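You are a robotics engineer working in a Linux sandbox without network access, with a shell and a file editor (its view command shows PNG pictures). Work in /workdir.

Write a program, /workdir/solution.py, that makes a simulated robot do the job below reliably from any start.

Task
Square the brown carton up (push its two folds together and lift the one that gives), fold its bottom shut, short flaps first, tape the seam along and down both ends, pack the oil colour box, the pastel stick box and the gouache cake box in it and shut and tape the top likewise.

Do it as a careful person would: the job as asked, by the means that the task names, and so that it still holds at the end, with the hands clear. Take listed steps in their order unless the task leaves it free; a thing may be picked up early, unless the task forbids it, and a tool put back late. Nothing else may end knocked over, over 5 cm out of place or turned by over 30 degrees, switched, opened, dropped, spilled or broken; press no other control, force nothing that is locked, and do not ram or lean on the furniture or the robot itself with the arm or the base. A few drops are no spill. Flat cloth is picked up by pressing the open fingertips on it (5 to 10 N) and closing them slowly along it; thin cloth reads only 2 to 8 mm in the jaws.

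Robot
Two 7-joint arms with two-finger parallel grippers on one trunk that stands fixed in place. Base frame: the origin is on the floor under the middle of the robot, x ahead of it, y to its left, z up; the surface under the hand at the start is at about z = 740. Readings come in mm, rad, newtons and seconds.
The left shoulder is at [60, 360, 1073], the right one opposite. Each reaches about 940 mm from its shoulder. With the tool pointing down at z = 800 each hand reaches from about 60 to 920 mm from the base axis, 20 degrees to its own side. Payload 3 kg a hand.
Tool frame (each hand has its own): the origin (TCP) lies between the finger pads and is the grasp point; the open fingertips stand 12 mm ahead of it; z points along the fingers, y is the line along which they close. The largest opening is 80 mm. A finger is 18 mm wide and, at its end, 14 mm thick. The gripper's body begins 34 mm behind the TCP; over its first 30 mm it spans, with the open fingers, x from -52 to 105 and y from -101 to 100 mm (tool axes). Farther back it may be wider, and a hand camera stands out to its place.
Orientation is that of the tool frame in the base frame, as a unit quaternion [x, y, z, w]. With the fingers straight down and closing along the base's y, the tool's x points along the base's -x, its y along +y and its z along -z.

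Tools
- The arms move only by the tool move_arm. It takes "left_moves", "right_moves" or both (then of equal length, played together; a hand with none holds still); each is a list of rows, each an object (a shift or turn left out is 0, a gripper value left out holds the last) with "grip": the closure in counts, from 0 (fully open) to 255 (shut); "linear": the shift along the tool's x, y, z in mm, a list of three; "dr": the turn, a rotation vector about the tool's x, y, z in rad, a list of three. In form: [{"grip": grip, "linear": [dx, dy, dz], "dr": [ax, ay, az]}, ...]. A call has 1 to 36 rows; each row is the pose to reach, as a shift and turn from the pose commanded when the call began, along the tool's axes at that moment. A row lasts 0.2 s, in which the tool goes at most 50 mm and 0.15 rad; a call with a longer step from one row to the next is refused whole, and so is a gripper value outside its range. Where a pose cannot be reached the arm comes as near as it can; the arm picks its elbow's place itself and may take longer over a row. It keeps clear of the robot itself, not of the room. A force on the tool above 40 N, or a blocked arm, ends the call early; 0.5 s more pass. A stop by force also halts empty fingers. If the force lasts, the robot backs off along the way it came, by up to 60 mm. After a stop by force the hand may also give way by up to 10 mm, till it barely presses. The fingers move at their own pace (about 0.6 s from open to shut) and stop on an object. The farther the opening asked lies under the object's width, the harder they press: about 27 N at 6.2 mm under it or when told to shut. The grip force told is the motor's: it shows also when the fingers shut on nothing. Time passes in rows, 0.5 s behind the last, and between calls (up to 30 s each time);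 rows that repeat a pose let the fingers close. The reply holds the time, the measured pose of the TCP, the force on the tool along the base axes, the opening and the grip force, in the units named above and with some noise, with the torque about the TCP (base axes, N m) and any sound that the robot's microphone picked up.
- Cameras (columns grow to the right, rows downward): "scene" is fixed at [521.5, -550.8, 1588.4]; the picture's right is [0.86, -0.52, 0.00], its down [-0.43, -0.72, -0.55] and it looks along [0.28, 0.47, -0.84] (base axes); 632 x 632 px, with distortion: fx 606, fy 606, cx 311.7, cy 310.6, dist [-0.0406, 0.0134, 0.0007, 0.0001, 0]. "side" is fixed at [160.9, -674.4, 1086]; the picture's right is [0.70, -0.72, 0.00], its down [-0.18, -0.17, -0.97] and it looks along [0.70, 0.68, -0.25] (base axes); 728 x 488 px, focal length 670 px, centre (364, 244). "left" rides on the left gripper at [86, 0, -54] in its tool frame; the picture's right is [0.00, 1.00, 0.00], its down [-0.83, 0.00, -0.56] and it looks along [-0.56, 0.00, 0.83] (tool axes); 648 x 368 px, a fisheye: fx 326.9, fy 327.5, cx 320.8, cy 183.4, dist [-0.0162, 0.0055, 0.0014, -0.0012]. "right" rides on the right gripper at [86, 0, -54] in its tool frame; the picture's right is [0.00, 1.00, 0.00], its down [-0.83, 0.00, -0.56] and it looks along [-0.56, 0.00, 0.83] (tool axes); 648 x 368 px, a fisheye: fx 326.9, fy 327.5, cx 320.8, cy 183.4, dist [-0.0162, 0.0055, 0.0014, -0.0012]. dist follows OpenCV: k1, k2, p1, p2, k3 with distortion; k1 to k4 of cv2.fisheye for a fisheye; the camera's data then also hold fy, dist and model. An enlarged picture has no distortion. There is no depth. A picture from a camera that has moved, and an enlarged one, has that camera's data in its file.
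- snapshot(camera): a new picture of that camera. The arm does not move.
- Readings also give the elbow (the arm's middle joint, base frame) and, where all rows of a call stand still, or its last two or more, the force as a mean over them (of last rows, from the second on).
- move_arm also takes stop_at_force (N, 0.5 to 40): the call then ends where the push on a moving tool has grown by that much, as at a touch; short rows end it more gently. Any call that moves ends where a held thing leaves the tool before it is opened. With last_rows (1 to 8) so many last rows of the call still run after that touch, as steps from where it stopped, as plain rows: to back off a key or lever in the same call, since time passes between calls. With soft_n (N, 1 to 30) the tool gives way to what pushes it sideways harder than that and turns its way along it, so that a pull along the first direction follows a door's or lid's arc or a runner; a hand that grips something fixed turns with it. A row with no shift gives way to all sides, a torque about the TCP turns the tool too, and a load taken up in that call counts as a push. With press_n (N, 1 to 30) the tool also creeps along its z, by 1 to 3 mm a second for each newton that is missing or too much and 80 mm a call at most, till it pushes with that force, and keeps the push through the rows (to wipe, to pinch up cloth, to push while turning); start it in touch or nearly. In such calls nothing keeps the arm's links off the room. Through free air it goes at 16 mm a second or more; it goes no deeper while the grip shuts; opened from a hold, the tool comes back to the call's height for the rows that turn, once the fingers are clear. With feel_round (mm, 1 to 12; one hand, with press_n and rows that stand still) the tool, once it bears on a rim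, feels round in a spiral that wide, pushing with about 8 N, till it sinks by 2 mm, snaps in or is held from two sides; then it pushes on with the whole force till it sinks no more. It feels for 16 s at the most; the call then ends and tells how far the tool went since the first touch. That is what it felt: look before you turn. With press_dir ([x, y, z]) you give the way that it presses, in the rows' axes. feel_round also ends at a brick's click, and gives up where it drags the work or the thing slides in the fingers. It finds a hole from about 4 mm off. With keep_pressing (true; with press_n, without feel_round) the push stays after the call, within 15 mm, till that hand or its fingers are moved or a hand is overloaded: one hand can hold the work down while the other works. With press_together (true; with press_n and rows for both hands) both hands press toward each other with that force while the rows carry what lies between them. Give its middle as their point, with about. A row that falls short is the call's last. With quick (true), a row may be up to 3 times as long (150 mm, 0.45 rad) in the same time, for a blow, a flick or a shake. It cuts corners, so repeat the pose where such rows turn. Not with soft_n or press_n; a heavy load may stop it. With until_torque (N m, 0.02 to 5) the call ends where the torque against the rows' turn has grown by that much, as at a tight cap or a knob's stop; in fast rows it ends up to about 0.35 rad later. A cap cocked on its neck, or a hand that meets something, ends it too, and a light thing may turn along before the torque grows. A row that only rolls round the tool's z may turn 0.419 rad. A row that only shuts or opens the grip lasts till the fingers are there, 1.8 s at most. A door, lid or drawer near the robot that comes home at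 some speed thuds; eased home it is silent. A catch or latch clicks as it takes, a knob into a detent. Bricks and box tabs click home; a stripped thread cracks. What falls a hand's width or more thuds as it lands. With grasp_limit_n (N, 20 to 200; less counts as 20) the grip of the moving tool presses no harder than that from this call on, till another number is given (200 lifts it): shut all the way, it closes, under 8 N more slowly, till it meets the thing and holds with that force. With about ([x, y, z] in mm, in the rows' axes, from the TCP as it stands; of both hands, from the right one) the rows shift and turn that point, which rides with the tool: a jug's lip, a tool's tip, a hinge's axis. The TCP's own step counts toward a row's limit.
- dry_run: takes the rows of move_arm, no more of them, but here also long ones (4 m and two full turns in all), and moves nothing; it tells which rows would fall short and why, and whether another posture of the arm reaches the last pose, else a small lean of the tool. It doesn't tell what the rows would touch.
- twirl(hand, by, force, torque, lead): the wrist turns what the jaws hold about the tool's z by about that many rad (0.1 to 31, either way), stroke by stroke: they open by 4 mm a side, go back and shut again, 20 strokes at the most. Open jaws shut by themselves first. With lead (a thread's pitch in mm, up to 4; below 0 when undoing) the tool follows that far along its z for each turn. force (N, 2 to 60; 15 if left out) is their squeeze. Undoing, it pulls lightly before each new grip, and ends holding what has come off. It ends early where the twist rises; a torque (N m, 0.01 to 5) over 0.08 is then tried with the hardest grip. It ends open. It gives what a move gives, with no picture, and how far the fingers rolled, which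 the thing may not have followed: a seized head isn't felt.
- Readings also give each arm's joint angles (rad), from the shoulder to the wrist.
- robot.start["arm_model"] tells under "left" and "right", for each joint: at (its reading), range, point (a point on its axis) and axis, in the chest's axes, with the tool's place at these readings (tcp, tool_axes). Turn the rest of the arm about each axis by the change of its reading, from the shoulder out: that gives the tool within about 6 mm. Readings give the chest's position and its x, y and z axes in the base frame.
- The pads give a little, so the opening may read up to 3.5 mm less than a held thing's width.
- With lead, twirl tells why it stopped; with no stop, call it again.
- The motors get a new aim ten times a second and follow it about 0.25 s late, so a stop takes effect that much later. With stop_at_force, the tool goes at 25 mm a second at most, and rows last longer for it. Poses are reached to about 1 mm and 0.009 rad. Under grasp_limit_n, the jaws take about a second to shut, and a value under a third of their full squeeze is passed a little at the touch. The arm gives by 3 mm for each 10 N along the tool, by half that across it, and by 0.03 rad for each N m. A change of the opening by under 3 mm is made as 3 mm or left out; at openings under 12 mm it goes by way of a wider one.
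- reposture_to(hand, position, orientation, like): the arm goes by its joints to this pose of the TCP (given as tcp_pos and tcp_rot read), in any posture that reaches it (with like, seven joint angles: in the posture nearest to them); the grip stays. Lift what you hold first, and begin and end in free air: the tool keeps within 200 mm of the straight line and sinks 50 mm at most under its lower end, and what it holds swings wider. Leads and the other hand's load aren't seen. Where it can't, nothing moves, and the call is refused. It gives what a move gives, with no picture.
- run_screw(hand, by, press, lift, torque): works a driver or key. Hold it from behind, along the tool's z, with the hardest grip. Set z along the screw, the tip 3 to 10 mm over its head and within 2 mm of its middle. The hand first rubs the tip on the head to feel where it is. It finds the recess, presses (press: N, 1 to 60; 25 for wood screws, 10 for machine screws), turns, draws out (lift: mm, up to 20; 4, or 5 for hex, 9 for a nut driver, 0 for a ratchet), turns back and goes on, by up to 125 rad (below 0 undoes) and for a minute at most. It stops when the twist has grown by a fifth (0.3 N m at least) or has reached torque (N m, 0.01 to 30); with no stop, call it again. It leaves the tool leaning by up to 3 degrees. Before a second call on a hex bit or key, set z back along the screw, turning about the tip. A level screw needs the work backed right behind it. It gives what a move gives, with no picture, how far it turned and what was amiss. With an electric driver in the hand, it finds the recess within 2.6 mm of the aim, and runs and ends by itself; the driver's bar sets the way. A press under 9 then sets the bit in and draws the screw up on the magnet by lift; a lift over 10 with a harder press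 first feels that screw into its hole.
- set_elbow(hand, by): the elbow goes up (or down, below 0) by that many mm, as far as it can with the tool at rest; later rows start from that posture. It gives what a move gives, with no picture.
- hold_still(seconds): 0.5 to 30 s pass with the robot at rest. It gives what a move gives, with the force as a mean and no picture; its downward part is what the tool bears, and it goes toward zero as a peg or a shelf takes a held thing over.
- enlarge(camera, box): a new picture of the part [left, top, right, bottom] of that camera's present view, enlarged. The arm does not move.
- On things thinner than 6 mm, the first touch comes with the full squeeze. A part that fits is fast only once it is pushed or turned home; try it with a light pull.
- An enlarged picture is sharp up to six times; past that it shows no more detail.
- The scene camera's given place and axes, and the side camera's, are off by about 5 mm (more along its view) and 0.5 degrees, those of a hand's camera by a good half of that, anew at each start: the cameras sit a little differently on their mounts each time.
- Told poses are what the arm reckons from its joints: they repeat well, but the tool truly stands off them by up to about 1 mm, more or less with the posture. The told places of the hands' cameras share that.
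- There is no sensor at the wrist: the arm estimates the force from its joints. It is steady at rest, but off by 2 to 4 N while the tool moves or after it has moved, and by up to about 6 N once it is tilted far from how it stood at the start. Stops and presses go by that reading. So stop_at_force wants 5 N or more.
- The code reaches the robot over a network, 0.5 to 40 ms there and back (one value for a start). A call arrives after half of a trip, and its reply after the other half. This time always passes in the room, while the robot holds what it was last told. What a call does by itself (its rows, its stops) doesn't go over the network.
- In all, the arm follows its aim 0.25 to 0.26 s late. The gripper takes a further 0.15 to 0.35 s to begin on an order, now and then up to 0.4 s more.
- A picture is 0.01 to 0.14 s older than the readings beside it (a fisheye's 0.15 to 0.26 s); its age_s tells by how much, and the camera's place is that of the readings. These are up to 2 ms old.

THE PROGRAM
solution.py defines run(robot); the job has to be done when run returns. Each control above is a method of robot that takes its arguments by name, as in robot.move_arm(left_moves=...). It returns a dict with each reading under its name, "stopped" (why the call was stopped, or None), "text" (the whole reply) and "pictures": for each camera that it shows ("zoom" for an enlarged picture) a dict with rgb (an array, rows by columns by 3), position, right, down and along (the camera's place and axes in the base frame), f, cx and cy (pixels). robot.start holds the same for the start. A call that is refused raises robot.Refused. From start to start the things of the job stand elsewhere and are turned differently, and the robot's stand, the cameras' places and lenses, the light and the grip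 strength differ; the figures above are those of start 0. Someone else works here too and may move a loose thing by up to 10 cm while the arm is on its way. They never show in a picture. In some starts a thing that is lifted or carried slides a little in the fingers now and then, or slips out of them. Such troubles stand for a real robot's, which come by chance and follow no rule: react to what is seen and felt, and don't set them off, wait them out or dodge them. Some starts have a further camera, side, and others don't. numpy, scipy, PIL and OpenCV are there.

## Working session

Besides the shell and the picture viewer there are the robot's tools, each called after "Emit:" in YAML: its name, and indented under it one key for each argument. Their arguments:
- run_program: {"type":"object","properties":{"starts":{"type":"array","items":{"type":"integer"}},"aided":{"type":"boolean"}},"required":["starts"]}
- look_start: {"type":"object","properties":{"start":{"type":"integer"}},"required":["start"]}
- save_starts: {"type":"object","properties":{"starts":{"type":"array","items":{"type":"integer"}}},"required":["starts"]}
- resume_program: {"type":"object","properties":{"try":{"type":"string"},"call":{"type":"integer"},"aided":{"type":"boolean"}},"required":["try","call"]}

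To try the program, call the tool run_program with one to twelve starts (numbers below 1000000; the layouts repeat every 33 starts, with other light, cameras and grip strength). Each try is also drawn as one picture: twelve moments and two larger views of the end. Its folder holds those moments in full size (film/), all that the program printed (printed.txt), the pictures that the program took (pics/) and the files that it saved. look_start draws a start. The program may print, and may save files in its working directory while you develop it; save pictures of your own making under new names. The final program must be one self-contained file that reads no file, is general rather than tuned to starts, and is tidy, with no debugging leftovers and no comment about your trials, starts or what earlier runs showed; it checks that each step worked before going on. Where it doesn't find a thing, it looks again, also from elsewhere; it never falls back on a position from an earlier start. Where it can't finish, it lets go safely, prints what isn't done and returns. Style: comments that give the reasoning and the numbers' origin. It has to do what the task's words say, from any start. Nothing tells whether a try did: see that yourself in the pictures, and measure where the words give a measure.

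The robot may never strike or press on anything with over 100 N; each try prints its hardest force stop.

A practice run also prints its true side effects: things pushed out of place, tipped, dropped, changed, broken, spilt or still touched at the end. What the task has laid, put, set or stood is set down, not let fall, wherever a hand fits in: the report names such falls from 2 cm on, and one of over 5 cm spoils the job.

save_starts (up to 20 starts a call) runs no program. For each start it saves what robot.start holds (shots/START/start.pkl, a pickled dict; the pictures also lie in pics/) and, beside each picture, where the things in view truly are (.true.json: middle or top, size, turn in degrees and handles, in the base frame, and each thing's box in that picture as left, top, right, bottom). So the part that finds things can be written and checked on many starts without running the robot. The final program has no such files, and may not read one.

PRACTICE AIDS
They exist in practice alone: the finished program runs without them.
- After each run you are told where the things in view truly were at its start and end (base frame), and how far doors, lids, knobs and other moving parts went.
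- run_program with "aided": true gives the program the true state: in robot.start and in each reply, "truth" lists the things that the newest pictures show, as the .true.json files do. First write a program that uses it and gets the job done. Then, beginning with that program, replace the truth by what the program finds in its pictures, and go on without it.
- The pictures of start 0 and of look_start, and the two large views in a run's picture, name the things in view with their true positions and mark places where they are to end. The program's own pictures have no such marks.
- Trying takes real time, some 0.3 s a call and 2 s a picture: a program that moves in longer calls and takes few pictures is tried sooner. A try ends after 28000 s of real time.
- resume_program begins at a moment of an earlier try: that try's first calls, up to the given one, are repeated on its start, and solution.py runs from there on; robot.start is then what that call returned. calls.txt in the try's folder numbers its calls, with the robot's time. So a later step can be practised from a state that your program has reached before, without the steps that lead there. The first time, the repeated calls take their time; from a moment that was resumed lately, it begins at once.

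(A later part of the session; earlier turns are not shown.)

View /workdir/tmp/m0.png

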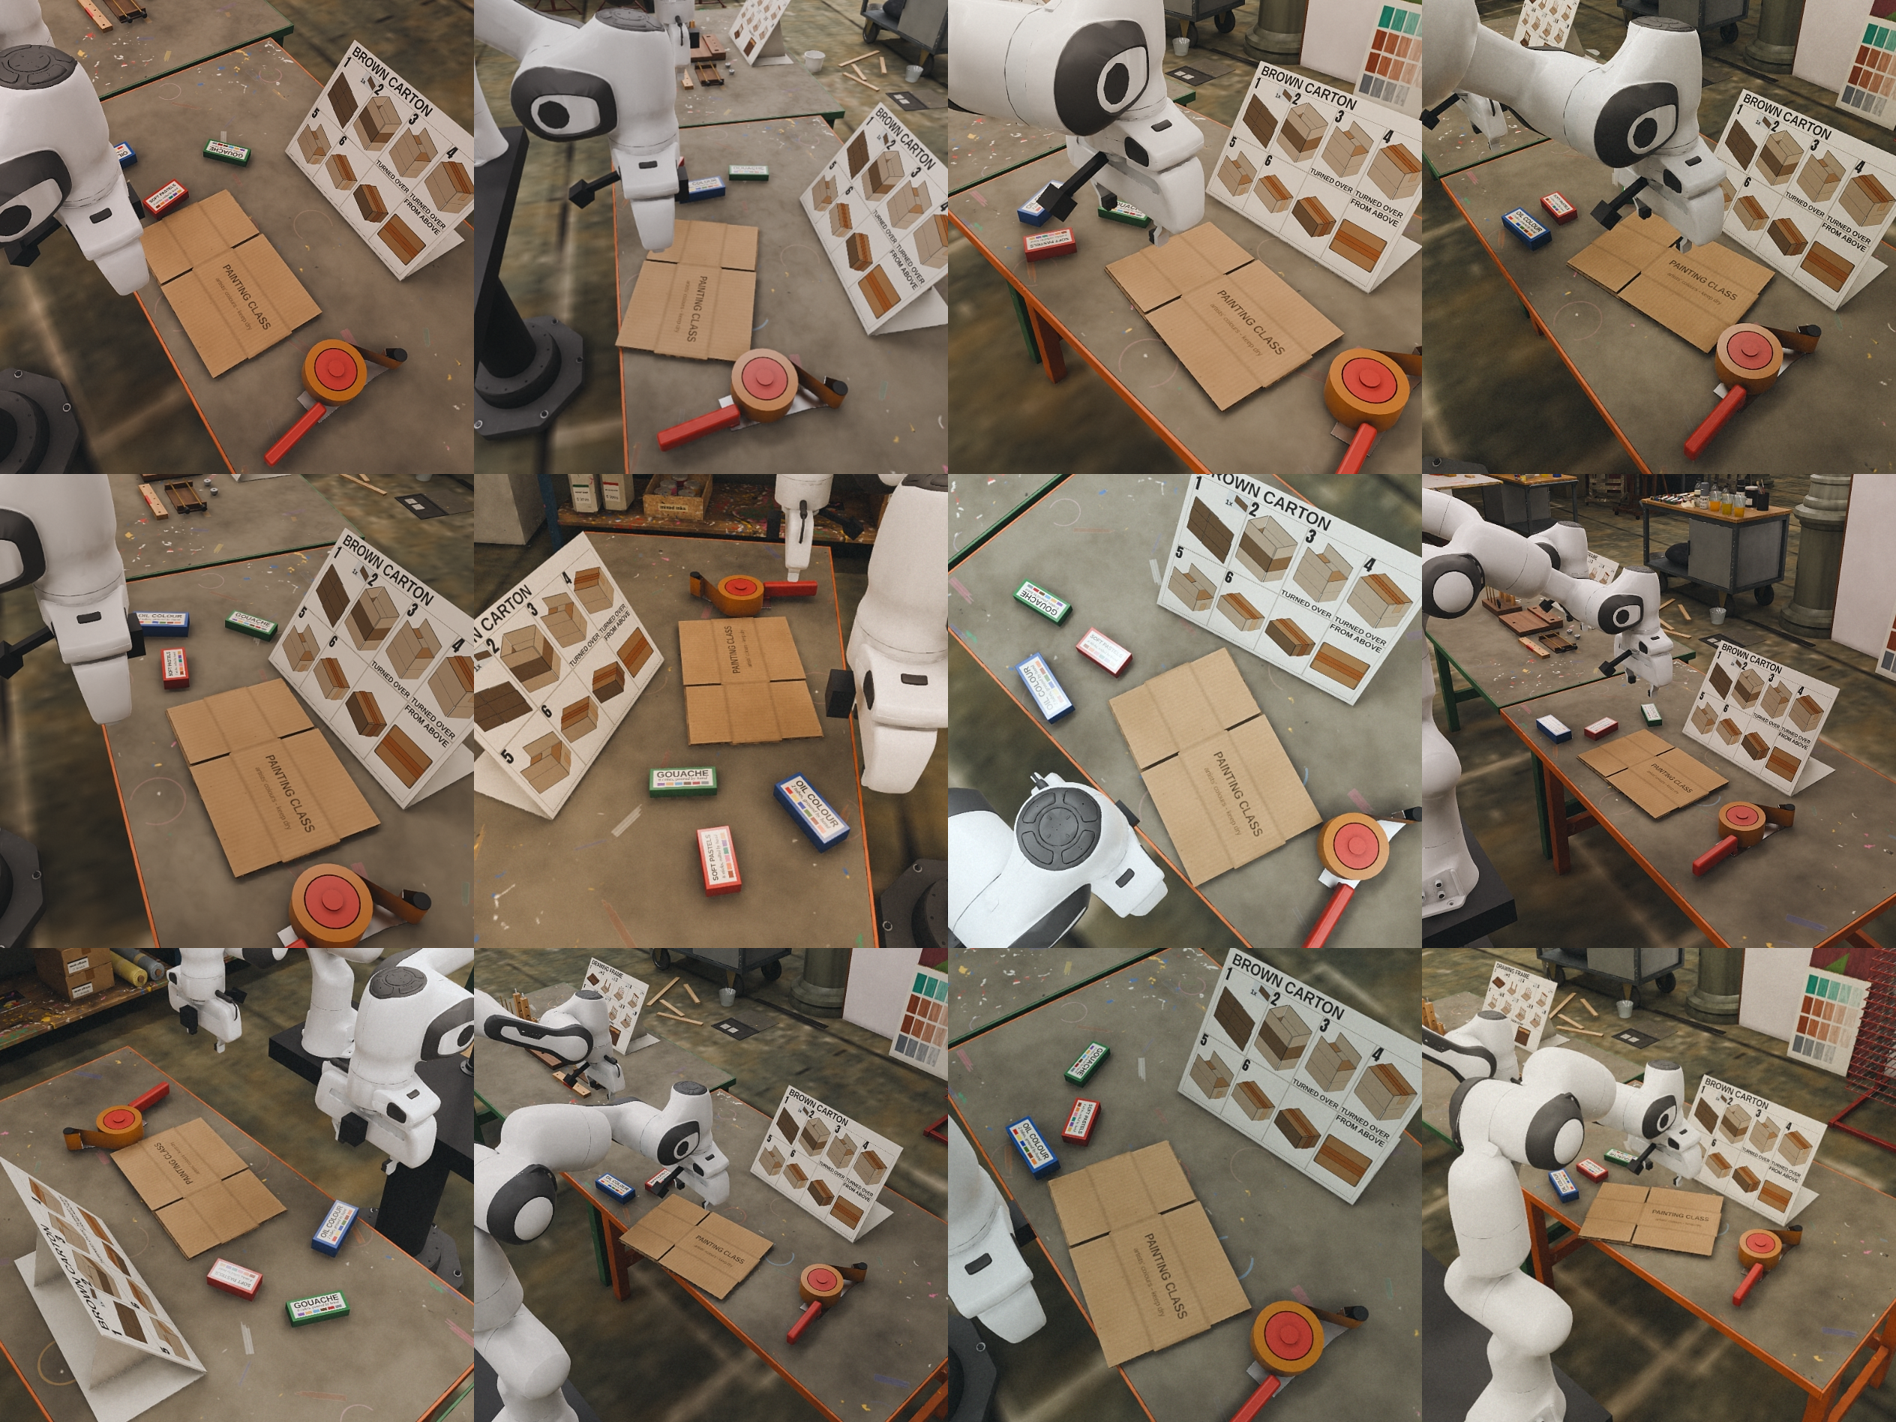

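View /workdir/tmp/m1.png

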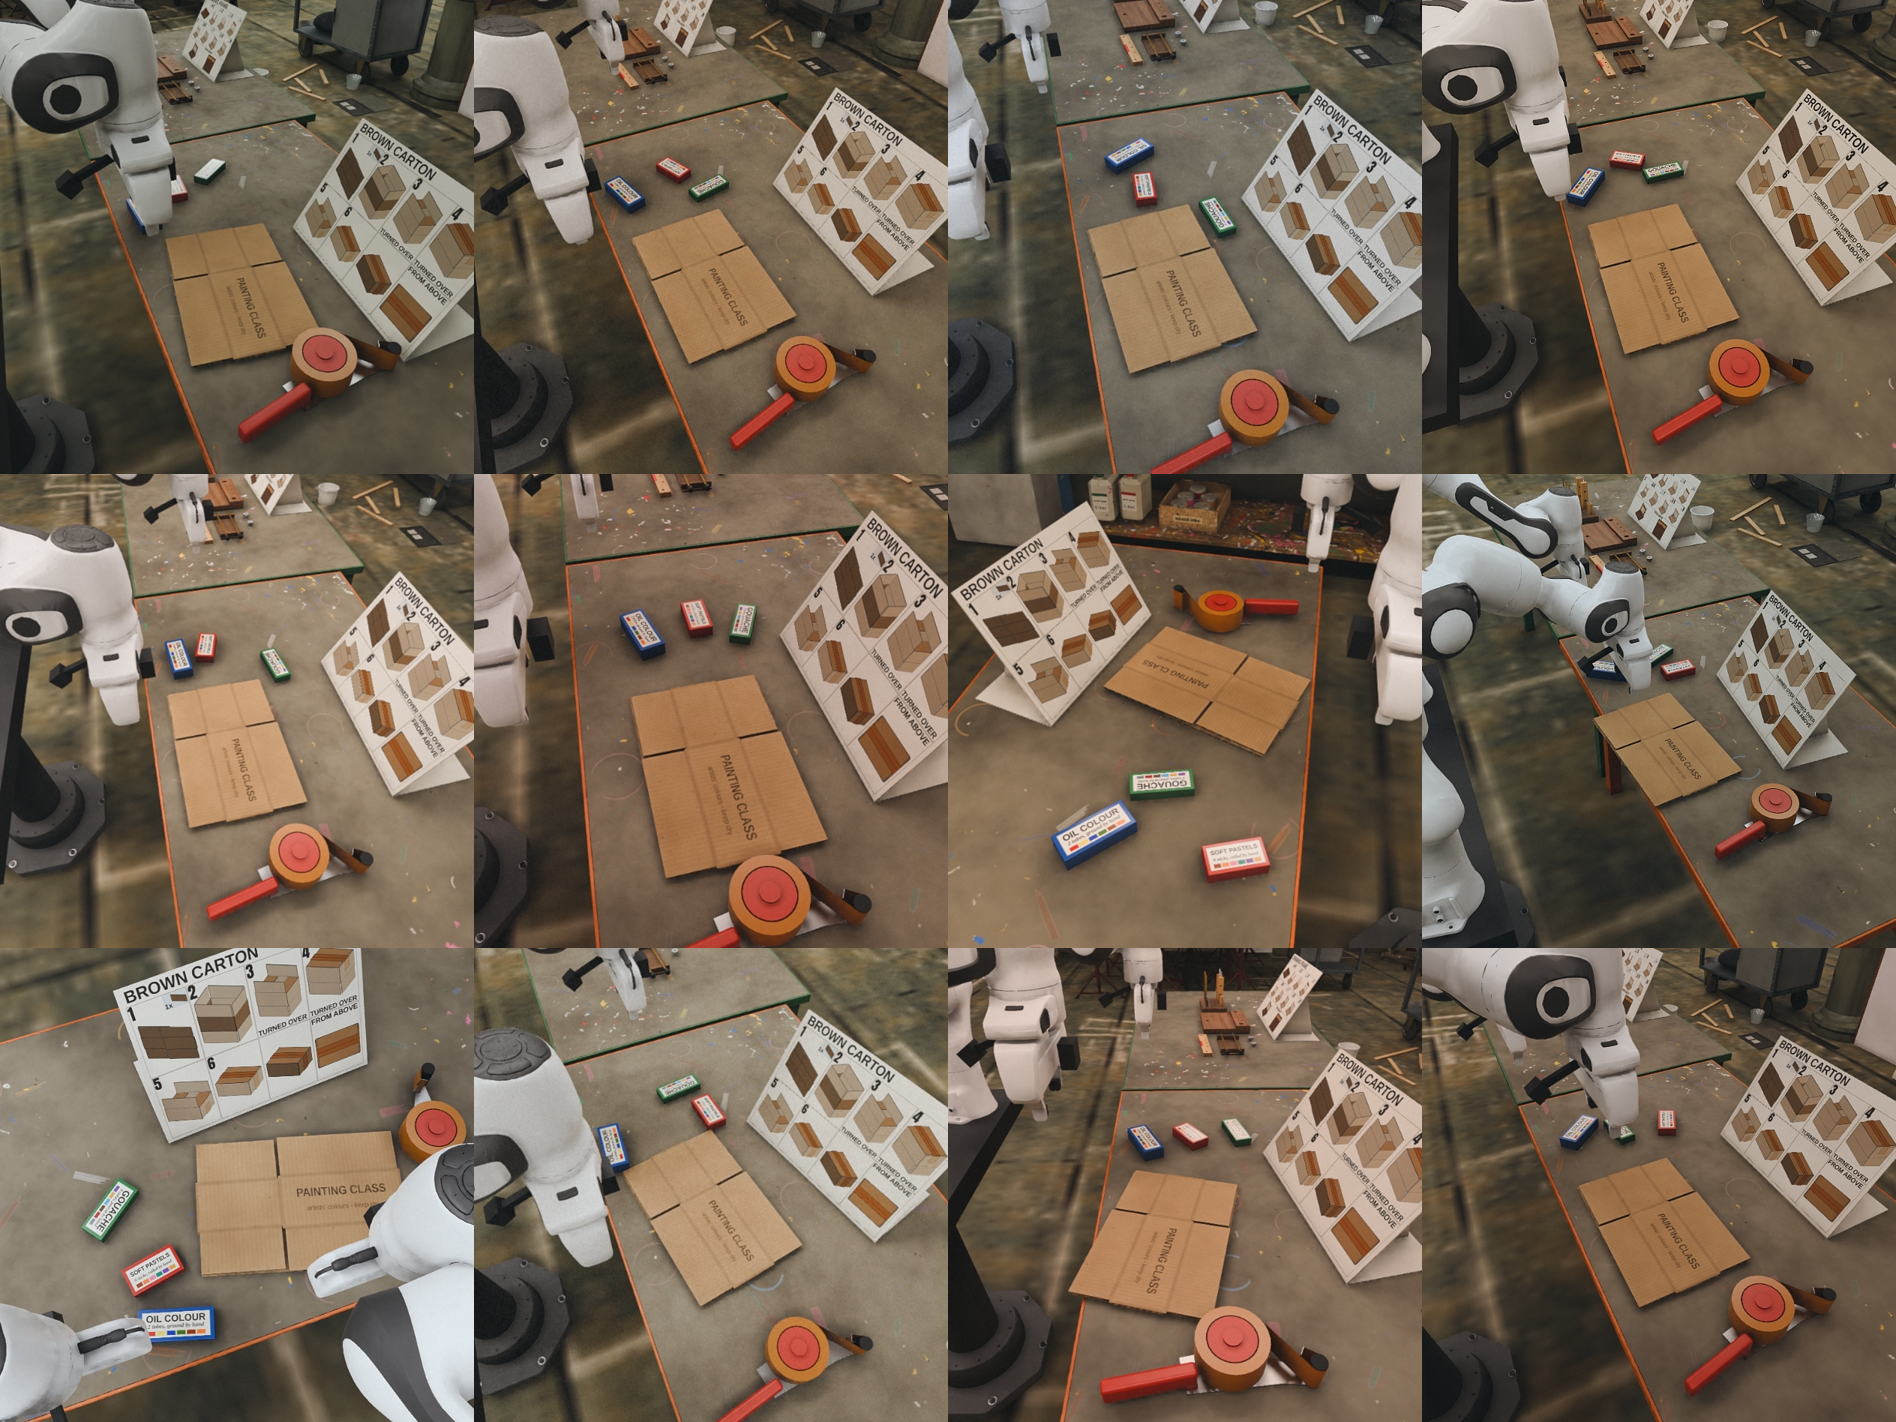

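View /workdir/tmp/m2.png

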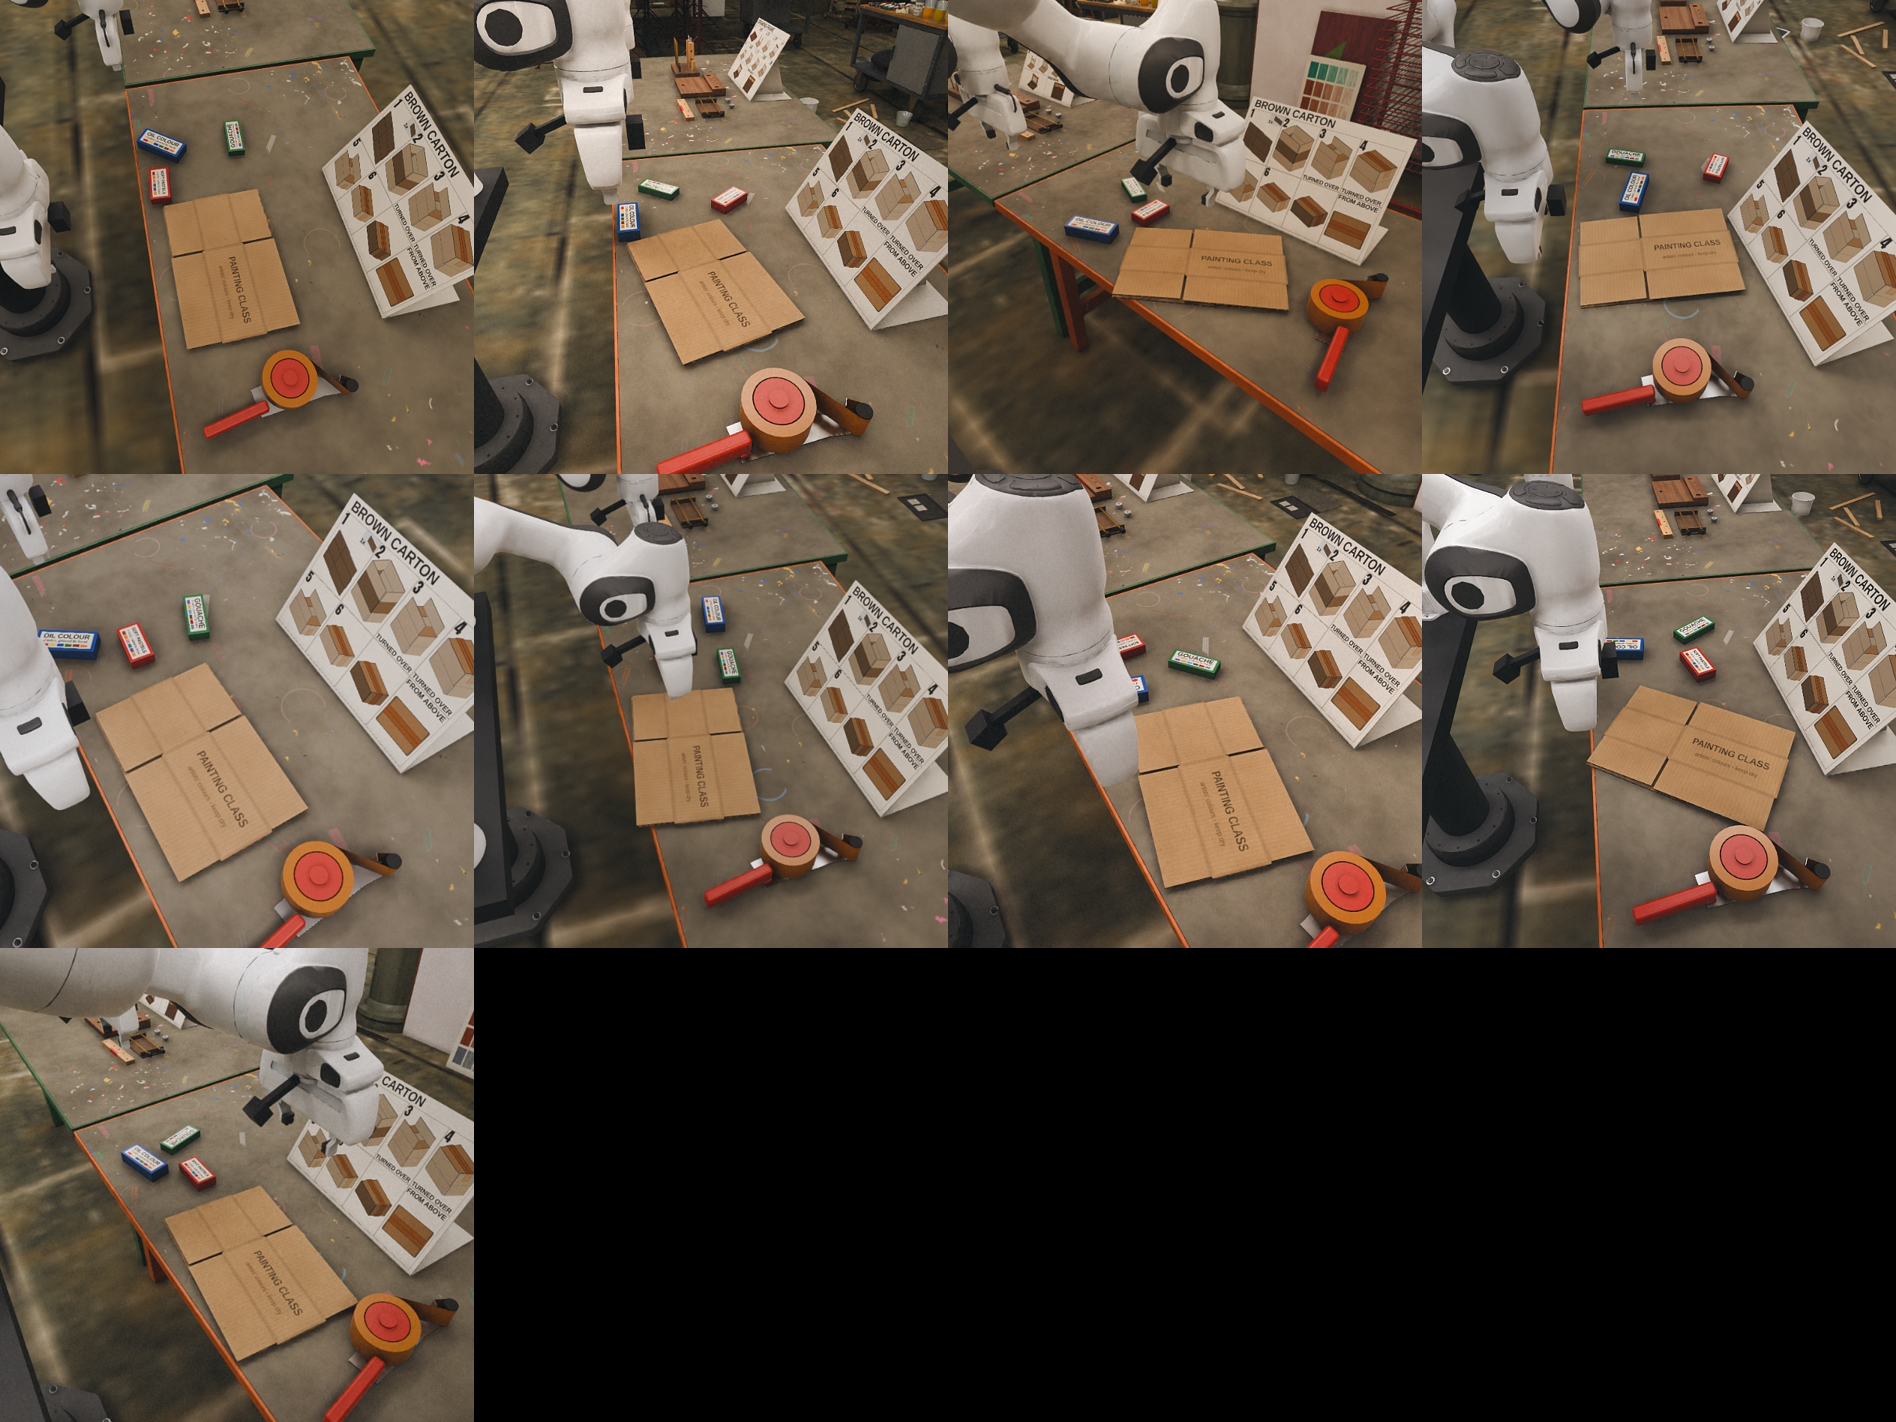

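```bash
cd /workdir; grep -h -o '{"name": "red tape gun[^}]*}' shots/*/pics/*.true.json | head -5; cat shots/*/pics/*.true.json | grep -o '"name": "[^"]*"' | sort | uniq -c
```

```text
{"name": "red tape gun", "centre": [654.0, -566.0, 769.0], "size": [307.0, 125.0, 58.0], "yaw": 10.0, "tilt": 0, "foot_top_z": [740.0, 798.0], "handles": [[565.0, -599.0, 769.0]], "box": [-45, 94, -9, 205]}
{"name": "red tape gun", "centre": [654.0, -566.0, 769.0], "size": [307.0, 125.0, 58.0], "yaw": 10.0, "tilt": 0, "foot_top_z": [740.0, 798.0], "handles": [[565.0, -599.0, 769.0]], "box": [85, 38, 234, 279]}
{"name": "red tape gun", "centre": [654.0, -566.0, 769.0], "size": [307.0, 125.0, 58.0], "yaw": 10.0, "tilt": 0, "foot_top_z": [740.0, 798.0], "handles": [[565.0, -599.0, 769.0]], "box": [244, 464, 499, 602]}
{"name": "red tape gun", "centre": [654.0, -566.0, 769.0], "size": [307.0, 125.0, 58.0], "yaw": 10.0, "tilt": 0, "foot_top_z": [740.0, 798.0], "handles": [[565.0, -599.0, 769.0]], "box": [496, 316, 602, 422]}
{"name": "red tape gun", "centre": [704.0, -466.0, 769.0], "size": [307.0, 125.0, 58.0], "yaw": 10.0, "tilt": 0, "foot_top_z": [740.0, 798.0], "handles": [[615.0, -499.0, 769.0]], "box": [-45, 151, 30, 286]}
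    132 "name": "brown carton back bottom flap"
    124 "name": "brown carton back top flap"
    132 "name": "brown carton back wall"
    132 "name": "brown carton front bottom flap"
    100 "name": "brown carton front top flap"
    132 "name": "brown carton inside"
    128 "name": "brown carton left bottom flap"
     92 "name": "brown carton left top flap"
    132 "name": "brown carton left wall"
    116 "name": "brown carton right bottom flap"
    108 "name": "brown carton right top flap"
    108 "name": "brown carton right wall"
    128 "name": "brown carton"
    132 "name": "gouache cake box"
    132 "name": "oil colour box"
    132 "name": "pastel stick box"
     60 "name": "red tape gun"
```

```bash
cd /workdir; cat > dev/lib0.py <<'E'
import numpy as np, time, cv2, os
from scipy.spatial.transform import Rotation as Rot, Slerp
from PIL import Image
np.set_printoptions(precision=1, suppress=True, linewidth=160)
def A(*a): return np.array(a, float)
def unit(v): v=np.asarray(v,float); return v/np.linalg.norm(v)
def Rz(d): return Rot.from_euler('z', d, degrees=True).as_matrix()
def Ry(d): return Rot.from_euler('y', d, degrees=True).as_matrix()
def Rx(d): return Rot.from_euler('x', d, degrees=True).as_matrix()
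def Rax(ax,d): return Rot.from_rotvec(unit(ax)*np.radians(d)).as_matrix()
DOWN = np.diag([-1.,1.,-1.])
def frame(z, x=None, y=None):
    z=unit(z)
    if x is not None:
        x=unit(np.asarray(x,float)-z*np.dot(x,z)); y=np.cross(z,x)
    else:
        y=unit(np.asarray(y,float)-z*np.dot(y,z)); x=np.cross(y,z)
    return np.column_stack([x,y,z])
class Bot:
    def __init__(s, robot):
        s.r=robot; s.last=robot.start
        s.cmd={h:s.meas(h) for h in ('left','right')}
        s.n=0
    def meas(s,h):
        return np.array(s.last[h+'_tcp_pos'],float), Rot.from_quat(s.last[h+'_tcp_rot']).as_matrix()
    def force(s,h): return np.array(s.last[h+'_contact_force'],float)
    def path(s,h,way,step,rstep):
        p,R=s.cmd[h]; out=[]
        for q,Q in way:
            q=p if q is None else np.asarray(q,float); Q=R if Q is None else Q
            rv=Rot.from_matrix(Q@R.T).as_rotvec()
            n=max(1,int(np.ceil(max(np.linalg.norm(q-p)/step,np.linalg.norm(rv)/rstep)-1e-6)))
            for i in range(1,n+1):
                out.append((p+(q-p)*i/n, Rot.from_rotvec(rv*i/n).as_matrix()@R))
            p,R=q,Q
        return out
    def rows(s,h,poses,grip=None):
        p0,R0=s.cmd[h]; rows=[]
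        for p,R in poses:
            r={'linear':[float(v) for v in R0.T@(p-p0)],'dr':[float(v) for v in Rot.from_matrix(R0.T@R).as_rotvec()]}
            if grip is not None: r['grip']=int(grip)
            rows.append(r)
        return rows
    def go(s,left=None,right=None,step=40,rstep=0.13,lgrip=None,rgrip=None,tag='',**kw):
        P={h:s.path(h,w,step,rstep) for h,w in (('left',left),('right',right)) if w is not None}
        n=max(len(v) for v in P.values())
        for h in P: P[h]=P[h]+[P[h][-1]]*(n-len(P[h]))
        for i in range(0,n,36):
            a={h+'_moves':s.rows(h,P[h][i:i+36],lgrip if h=='left' else rgrip) for h in P}
            t0=time.time()
            s.last=s.r.move_arm(**a,**kw)
            for h in P: s.cmd[h]=P[h][i:i+36][-1]
            if s.last['stopped']:
                for h in P: s.cmd[h]=s.meas(h)
                break
        s.say(tag,list(P))
        return s.last
    def say(s,tag,hs=('left','right')):
        o=f"[{s.last['t']:.1f}] {tag}"
        for h in hs:
            p,R=s.meas(h)
            o+=f" | {h[0]} p{p} e{p-s.cmd[h][0]} a{np.degrees(np.linalg.norm(Rot.from_matrix(R@s.cmd[h][1].T).as_rotvec())):.1f} F{s.force(h)} o{s.last[h+'_opening']}"
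        if s.last['stopped']: o+=' STOP '+str(s.last['stopped'])
        for l in s.last['text'].split('\n'):
            if not l.startswith(('t:','left_','right_','chest')): o+=' // '+l[:200]
        print(o)
    def grip(s,h,g,tag='grip',**kw):
        s.last=s.r.move_arm(**{h+'_moves':[{'grip':int(g)}]},**kw); s.say(tag,[h])
    def snap(s,cam):
        r=s.r.snapshot(camera=cam); s.last=r; return r['pictures'][cam]
    def zoom(s,cam,box):
        r=s.r.enlarge(camera=cam,box=[int(b) for b in box]); return r['pictures']['zoom']
E
cat > dev/e1.py <<'E'
def run(robot):
    b=Bot(robot)
    print(os.getcwd(), os.listdir('.'), os.path.exists('/workdir/dev'))
    t0=time.time()
    b.go(left=[(A(450,350,1050),DOWN)], right=[(A(690,-470,1000),DOWN@Ry(-30))])
    print(time.time()-t0, b.last['text'], list(b.last.keys()), list(b.last.get('pictures',{})))
    b.snap('right')
    b.zoom('right',[200,60,450,310])
    b.zoom('side',[410,110,728,350])
    b.snap('scene')
    b.go(right=[(A(720,-470,900),DOWN@Ry(-30))])
    b.snap('right')
    b.zoom('right',[224,100,424,300])
    b.zoom('right',[224,168,424,368])
    b.go(right=[(A(780,-560,860),Rx(50)@Rz(90)@DOWN@Ry(0))])
    b.snap('right')
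    b.zoom('right',[174,0,474,300])
    b.go(right=[(A(780,-560,960),None),(A(800,-300,960),DOWN),(A(820,-340,860),Rx(-30)@Rz(-90)@DOWN)])
    b.snap('right')
    b.zoom('right',[174,0,474,300])
E
cat > dev/mk.sh <<'E'
#!/bin/bash
cd /workdir; cat "$@" > solution.py; python3 -m py_compile solution.py
E
chmod +x dev/mk.sh; dev/mk.sh dev/lib0.py dev/e1.py
```

```text
(no output)
```

Emit:
run_program:
  starts: [0]
  aided: true

```text
start 0: the program ran to its end; ended at 13 s after 15 calls; force stops 0; side effects: none; picture: runs/003_start0/film.png
truly, at the start (base frame, mm): brown carton middle [725.0, -85.0, 742.0], turned -90.0 degrees; oil colour box middle [642.0, 235.0, 755.0], turned -177.0 degrees; brown carton inside top [683.0, -85.0, 818.0], turned -90.0 degrees; pastel stick box middle [711.0, 65.0, 753.0], turned 12.0 degrees; gouache cake box middle [904.0, 115.0, 751.0], turned 130.0 degrees; brown carton back bottom flap middle [639.0, -235.0, 751.0], turned to 0.0 degrees (shut 90.0, open 0.0); brown carton left bottom flap middle [643.0, -50.0, 748.0], turned to 0.0 degrees (shut 90.0, open 0.0); brown carton right bottom flap middle [643.0, -270.0, 744.0], turned to -0.0 degrees (shut 90.0, open 0.0); brown carton front bottom flap middle [639.0, -85.0, 742.0], turned to 0.0 degrees (shut 90.0, open 0.0); brown carton back wall middle [725.0, -235.0, 751.0], turned to 178.0 degrees (shut 90.0, open 0.0); brown carton left wall middle [725.0, -50.0, 748.0], turned to 2.0 degrees (shut 90.0, open 0.0); brown carton right wall middle [725.0, -270.0, 744.0], turned to 2.0 degrees (shut 90.0, open 0.0); brown carton left top flap middle [807.0, -50.0, 748.0], turned to 0.0 degrees (shut 90.0, open 0.0); brown carton back top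 flap middle [811.0, -235.0, 751.0], turned to 0.0 degrees (shut 90.0, open 0.0); brown carton right top flap middle [807.0, -270.0, 744.0], turned to -0.0 degrees (shut 90.0, open 0.0); brown carton front top flap middle [811.0, -85.0, 742.0], turned to 0.0 degrees (shut 90.0, open 0.0)
truly, at the end (base frame, mm): brown carton middle [725.0, -85.0, 742.0], turned -90.0 degrees; oil colour box middle [642.0, 235.0, 755.0], turned -177.0 degrees; brown carton inside top [683.0, -85.0, 818.0], turned -90.0 degrees; pastel stick box middle [711.0, 65.0, 753.0], turned 12.0 degrees; gouache cake box middle [904.0, 115.0, 751.0], turned 130.0 degrees; brown carton right top flap middle [807.0, -270.0, 744.0], turned to -0.0 degrees (shut 90.0, open 0.0); brown carton back top flap middle [811.0, -235.0, 751.0], turned to 0.0 degrees (shut 90.0, open 0.0); red tape gun middle [754.0, -466.0, 769.0], turned 10.0 degrees; brown carton right wall middle [725.0, -270.0, 744.0], turned to 2.0 degrees (shut 90.0, open 0.0); brown carton back wall middle [725.0, -235.0, 751.0], turned to 178.0 degrees (shut 90.0, open 0.0); brown carton right bottom flap middle [643.0, -270.0, 744.0], turned to -0.0 degrees (shut 90.0, open 0.0); brown carton back bottom flap middle [639.0, -235.0, 751.0], turned to 0.0 degrees (shut 90.0, open 0.0); brown carton front top flap middle [811.0, -85.0, 742.0], turned to 0.0 degrees (shut 90.0, open 0.0); brown carton left top flap middle [807.0, -50.0, 748.0], turned to 0.0 degrees (shut 90.0, open 0.0); brown carton left wall middle [725.0, -50.0, 748.0], turned to 2.0 degrees (shut 90.0, open 0.0); brown carton front bottom flap middle [639.0, -85.0, 742.0], turned to 0.0 degrees (shut 90.0, open 0.0)
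truly, parts that move: brown carton back bottom flap turns from 90 (shut) to 0 (open) degrees: 0 at the start, 0 to 0 on the way, 0 at the end; brown carton left bottom flap turns from 90 (shut) to 0 (open) degrees: 0 at the start, 0 to 0 on the way, 0 at the end; brown carton right bottom flap turns from 90 (shut) to 0 (open) degrees: -0 at the start, -0 to -0 on the way, -0 at the end; brown carton front bottom flap turns from 90 (shut) to 0 (open) degrees: 0 at the start, 0 to 0 on the way, 0 at the end; brown carton back wall turns from 90 (shut) to 0 (open) degrees: 178 at the start, 178 to 178 on the way, 178 at the end; brown carton left wall turns from 90 (shut) to 0 (open) degrees: 2 at the start, 2 to 2 on the way, 2 at the end; brown carton right wall turns from 90 (shut) to 0 (open) degrees: 2 at the start, 2 to 2 on the way, 2 at the end; brown carton left top flap turns from 90 (shut) to 0 (open) degrees: 0 at the start, 0 to 0 on the way, 0 at the end
/workdir/runs/003_start0 ['.link', 'solution.py', 'printed.txt', 'pics'] True
[2.2]  | l p[ 449.8  350.  1050. ] e[-0.2  0.   0. ] a0.1 F[ 1.4 -1.2 -1.4] o79.9 | r p[ 689.9 -469.6 1001.3] e[-0.1  0.4  1.3] a0.1 F[-1.   0.5  1.4] o79.9 // left joints allow a turn about the tool's z of: [4.538, -2.967] // right joints allow a turn about the tool's z of: [2.967, -4.189]
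1.843696117401123 t: 2.2
left_tcp_pos: [449.8, 350.0, 1050.0]
left_tcp_rot: [0.001, 1.0, 0.0, 0.0]
left_contact_force: [1.4, -1.2, -1.4]
left_moment: [0.21, 0.31, -0.02]
left_opening: 79.9
left_grasp_force: 0.1
left_joint angles: [0.086, -0.461, -0.058, 2.595, -0.03, 1.007, 0.051]
left_elbow: [-5.9, 370.1, 1392.8]
right_tcp_pos: [689.9, -469.6, 1001.3]
right_tcp_rot: [0.0, 0.966, 0.0, 0.26]
right_contact_force: [-1.0, 0.5, 1.4]
right_moment: [-0.05, 0.06, 0.09]
right_opening: 79.9
right_grasp_force: 0.0
right_joint angles: [-0.093, 0.197, -0.061, 2.197, 0.368, 0.241, -0.485]
right_elbow: [202.0, -378.2, 1366.9]
left joints allow a turn about the tool's z of: [4.538, -2.967]
right joints allow a turn about the tool's z of: [2.967, -4.189]
chest position: [0.0, 0.4, 1073.0]
chest axes: [[1.0, 0.0, 0.0002], [0.0, 1.0, -0.0003], [-0.0002, 0.0003, 1.0]] ['stopped', 'text', 't', 'left_tcp_pos', 'left_tcp_rot', 'left_contact_force', 'left_moment', 'left_opening', 'left_grasp_force', 'left_joint angles', 'left_elbow', 'right_tcp_pos', 'right_tcp_rot', 'right_contact_force', 'right_moment', 'right_opening', 'right_grasp_force', 'right_joint angles', 'right_elbow', "left joints allow a turn about the tool's z of", "right joints allow a turn about the tool's z of", 'chest position', 'chest axes', 'truth', 'pictures'] []
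[3.4]  | r p[ 720.2 -469.3  900.3] e[0.2 0.7 0.3] a0.2 F[ 0.3 -0.2  1.4] o79.9 // right joints allow a turn about the tool's z of: [3.142, -4.189]
[6.7]  | r p[ 779.2 -558.7  861.2] e[-0.8  1.3  1.2] a1.3 F[0.1 1.1 1.6] o79.9 // right joints allow a turn about the tool's z of: [4.014, -1.745]
[13.4]  | r p[ 823.4 -339.1  859.5] e[ 3.4  0.9 -0.5] a1.3 F[-0.4 -0.3  0.8] o79.9 // right joints allow a turn about the tool's z of: [0.349, -5.585]
```

```bash
cd /workdir; ls -R runs/003_start0; cat runs/003_start0/calls.txt
```

```text
runs/003_start0:
calls.txt
film
film.png
pics
printed.txt
solution.py

runs/003_start0/film:
00_0s.png
01_0s.png
02_2s.png
03_2s.png
04_2s.png
05_2s.png
06_13s.png
07_13s.png
08_13s.png
09_13s.png
10_13s.png
11_13s.png

runs/003_start0/pics:
000_left.json
000_left.png
000_right.json
000_right.png
000_scene.json
000_scene.png
000_side.json
000_side.png
002_right.json
002_right.png
003_zoom.json
003_zoom.png
004_zoom.json
004_zoom.png
005_scene.json
005_scene.png
007_right.json
007_right.png
008_zoom.json
008_zoom.png
009_zoom.json
009_zoom.png
011_right.json
011_right.png
012_zoom.json
012_zoom.png
015_right.json
015_right.png
016_zoom.json
016_zoom.png
1 2.2 s move_arm
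2 2.2 s snapshot
3 2.2 s enlarge
4 2.2 s enlarge
5 2.3 s snapshot
6 3.4 s move_arm
7 3.4 s snapshot
8 3.5 s enlarge
9 3.5 s enlarge
10 6.7 s move_arm
11 6.8 s snapshot
12 6.8 s enlarge
13 13.4 s move_arm
14 13.4 s snapshot
15 13.5 s enlarge
```

```bash
cd /workdir; cat > dev/mont.py <<'E'
import sys
from PIL import Image, ImageDraw
# usage: mont.py out cols width files...
out,cols,w=sys.argv[1],int(sys.argv[2]),int(sys.argv[3]); fs=sys.argv[4:]
ims=[Image.open(f).convert('RGB') for f in fs]
ims=[i.resize((w,int(i.height*w/i.width)),Image.LANCZOS) for i in ims]
rows=[ims[i:i+cols] for i in range(0,len(ims),cols)]
H=sum(max(i.height for i in r) for r in rows)
W=Image.new('RGB',(cols*w,H)); y=0; k=0
for r in rows:
    for j,i in enumerate(r):
        W.paste(i,(j*w,y)); ImageDraw.Draw(W).text((j*w+3,y+3),fs[k].split('/')[-1][:-4],fill=(255,255,0)); k+=1
    y+=max(i.height for i in r)
W.save(out); print(W.size)
E
cd runs/003_start0/pics; python3 -c "
from PIL import Image
for f in ['003_zoom','004_zoom','008_zoom']: print(Image.open(f+'.png').size)"; cat 003_zoom.json; python3 ../../../dev/mont.py /workdir/tmp/a.png 3 560 003_zoom.png 004_zoom.png 008_zoom.png 009_zoom.png 012_zoom.png 016_zoom.png
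```

```text
(648, 648)
(728, 488)
(648, 648)
{"position": [587.7, -470.7, 1004.4], "right": [0.0008, 1.0, -0.0012], "down": [0.4331, 0.0007, 0.9014], "along": [0.9014, -0.0012, -0.4331], "f": 757.8, "cx": 311.6, "cy": 319.1, "age_s": 0.229}(1680, 1120)
```

View /workdir/tmp/a.png

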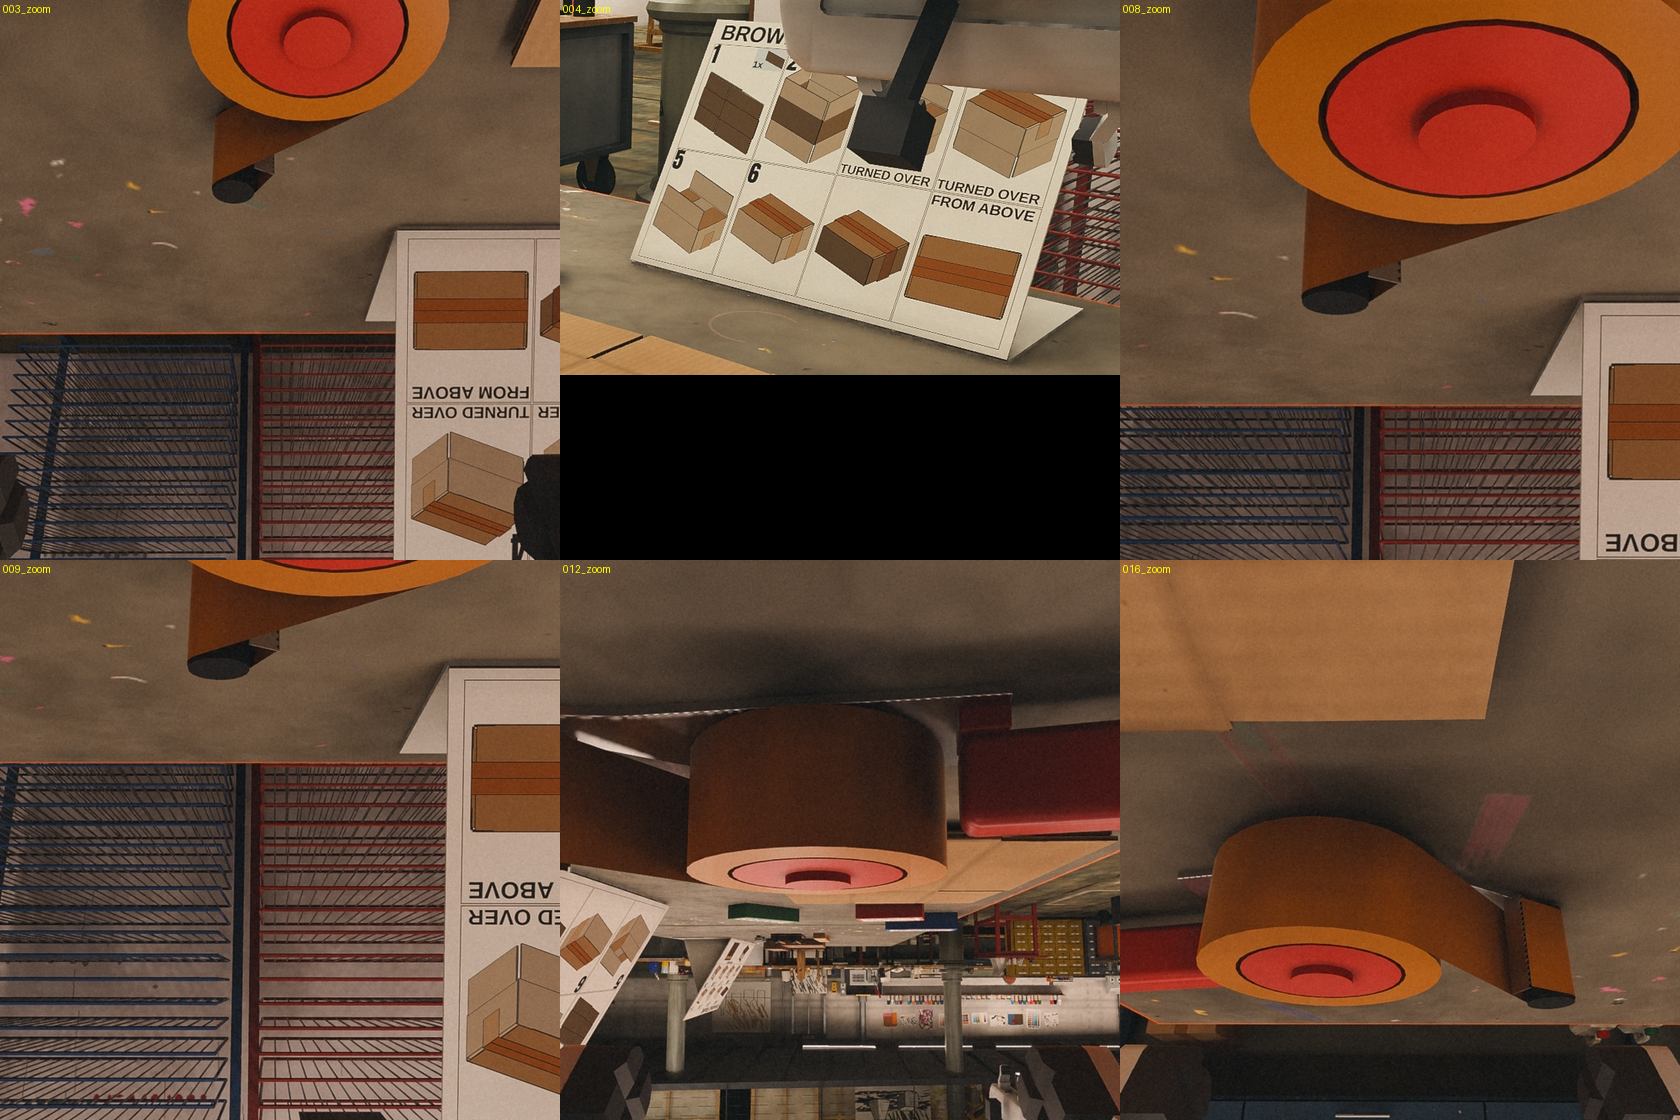

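```bash
cd /workdir; cat > dev/e1.py <<'E'
def campose(pos, along, right):
    # tool pose that puts the hand camera at pos
    a=unit(along); r=unit(np.asarray(right,float)-a*np.dot(right,a)); d=np.cross(a,r)
    Ct=np.column_stack([[0,1,0],unit([-0.827,0,-0.562]),unit([-0.562,0,0.827])])
    R=np.column_stack([r,d,a])@Ct.T
    return np.asarray(pos,float)-R@A(86,0,-54), R
def run(robot):
    b=Bot(robot)
    b.go(left=[(A(450,350,1050),DOWN)], right=[campose((750,-466,1150),(0,0,-1),(0,1,0))])
    b.snap('right')
    b.zoom('right',[174,34,474,334])
    b.go(right=[campose((890,-460,960),(0,0,-1),(0,1,0))])
    b.snap('right')
    b.zoom('right',[224,84,424,284])
    b.go(right=[campose((700,-500,960),(0,0,-1),(0,1,0))])
    b.zoom('right',[174,34,474,334])
    b.go(right=[campose((700,-200,1000),(1,0,-0.4),(0,1,0))])
    b.zoom('right',[124,0,524,368])
    b.go(right=[campose((880,-300,950),(0,-150,-170),(1,0,0))])
    b.zoom('right',[244,104,404,264])
    b.go(right=[campose((725,-160,1150),(0,0,-1),(0,1,0))])
    b.zoom('right',[124,0,524,368])
E
dev/mk.sh dev/lib0.py dev/e1.py
```

```text
(no output)
```

Emit:
run_program:
  starts: [0]

```text
start 0: the program ran to its end; ended at 16 s after 14 calls; force stops 0; side effects: none; picture: runs/004_start0/film.png
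truly, at the start (base frame, mm): brown carton middle [725.0, -85.0, 742.0], turned -90.0 degrees; oil colour box middle [642.0, 235.0, 755.0], turned -177.0 degrees; brown carton inside top [683.0, -85.0, 818.0], turned -90.0 degrees; pastel stick box middle [711.0, 65.0, 753.0], turned 12.0 degrees; gouache cake box middle [904.0, 115.0, 751.0], turned 130.0 degrees; brown carton back bottom flap middle [639.0, -235.0, 751.0], turned to 0.0 degrees (shut 90.0, open 0.0); brown carton left bottom flap middle [643.0, -50.0, 748.0], turned to 0.0 degrees (shut 90.0, open 0.0); brown carton right bottom flap middle [643.0, -270.0, 744.0], turned to -0.0 degrees (shut 90.0, open 0.0); brown carton front bottom flap middle [639.0, -85.0, 742.0], turned to 0.0 degrees (shut 90.0, open 0.0); brown carton back wall middle [725.0, -235.0, 751.0], turned to 178.0 degrees (shut 90.0, open 0.0); brown carton left wall middle [725.0, -50.0, 748.0], turned to 2.0 degrees (shut 90.0, open 0.0); brown carton right wall middle [725.0, -270.0, 744.0], turned to 2.0 degrees (shut 90.0, open 0.0); brown carton left top flap middle [807.0, -50.0, 748.0], turned to 0.0 degrees (shut 90.0, open 0.0); brown carton back top flap middle [811.0, -235.0, 751.0], turned to 0.0 degrees (shut 90.0, open 0.0); brown carton right top flap middle [807.0, -270.0, 744.0], turned to -0.0 degrees (shut 90.0, open 0.0); brown carton front top flap middle [811.0, -85.0, 742.0], turned to 0.0 degrees (shut 90.0, open 0.0)
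truly, at the end (base frame, mm): brown carton middle [725.0, -85.0, 742.0], turned -90.0 degrees; oil colour box middle [642.0, 235.0, 755.0], turned -177.0 degrees; brown carton inside top [683.0, -85.0, 818.0], turned -90.0 degrees; pastel stick box middle [711.0, 65.0, 753.0], turned 12.0 degrees; gouache cake box middle [904.0, 115.0, 751.0], turned 130.0 degrees
truly, parts that move: brown carton back bottom flap turns from 90 (shut) to 0 (open) degrees: 0 at the start, 0 to 0 on the way, 0 at the end; brown carton left bottom flap turns from 90 (shut) to 0 (open) degrees: 0 at the start, 0 to 0 on the way, 0 at the end; brown carton right bottom flap turns from 90 (shut) to 0 (open) degrees: -0 at the start, -0 to -0 on the way, -0 at the end; brown carton front bottom flap turns from 90 (shut) to 0 (open) degrees: 0 at the start, 0 to 0 on the way, 0 at the end; brown carton back wall turns from 90 (shut) to 0 (open) degrees: 178 at the start, 178 to 178 on the way, 178 at the end; brown carton left wall turns from 90 (shut) to 0 (open) degrees: 2 at the start, 2 to 2 on the way, 2 at the end; brown carton right wall turns from 90 (shut) to 0 (open) degrees: 2 at the start, 2 to 2 on the way, 2 at the end; brown carton left top flap turns from 90 (shut) to 0 (open) degrees: 0 at the start, 0 to 0 on the way, 0 at the end
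[2.6]  | l p[ 449.5  350.5 1050.5] e[-0.5  0.5  0.5] a0.0 F[ 0.8 -0.7 -1.2] o79.9 | r p[ 732.2 -405.  1063.1] e[-58.6  61.    6.1] a8.3 F[0.2 0.1 0.3] o79.9 // right hand out of reach, approached as far as the arm can: row 8 (row 8: the arm is stretched; short by 11.0 mm and 0.017 rad) // left joints allow a turn about the tool's z of: [4.538, -2.967] // right joints allow a turn about the tool's z of: [2.094, -3.665]
[3.4]  | r p[ 733.5 -405.  1058.5] e[-197.3   55.   191.5] a7.8 F[-0.1 -0.2  0.9] o79.9 // right hand out of reach, approached as far as the arm can: row 1 (row 1: the arm is stretched; short by 36.0 mm and 0.0 rad) // right joints allow a turn about the tool's z of: [2.094, -3.665]
[6.3]  | r p[ 545.7 -444.8 1032.2] e[-195.1   55.2  165.2] a8.0 F[-0.4  0.3  1.1] o79.9 // right joints allow a turn about the tool's z of: [2.269, -3.491]
[9.6]  | r p[ 587.4 -145.1 1175.2] e[-214.1   54.9  171.9] a7.8 F[1.  0.8 0.2] o79.9 // right joints allow a turn about the tool's z of: [2.443, -4.538]
[13.1]  | r p[ 678.4 -337.4 1091.5] e[-201.6   54.7  184.3] a8.0 F[-0.4  0.1 -0.2] o79.9 // right joints allow a turn about the tool's z of: [0.349, -5.411]
[16.4]  | r p[ 544.7 -105.4 1224.1] e[-221.1   54.6  167.1] a8.0 F[0.1 0.3 0.8] o79.9 // right joints allow a turn about the tool's z of: [1.571, -4.887]
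```

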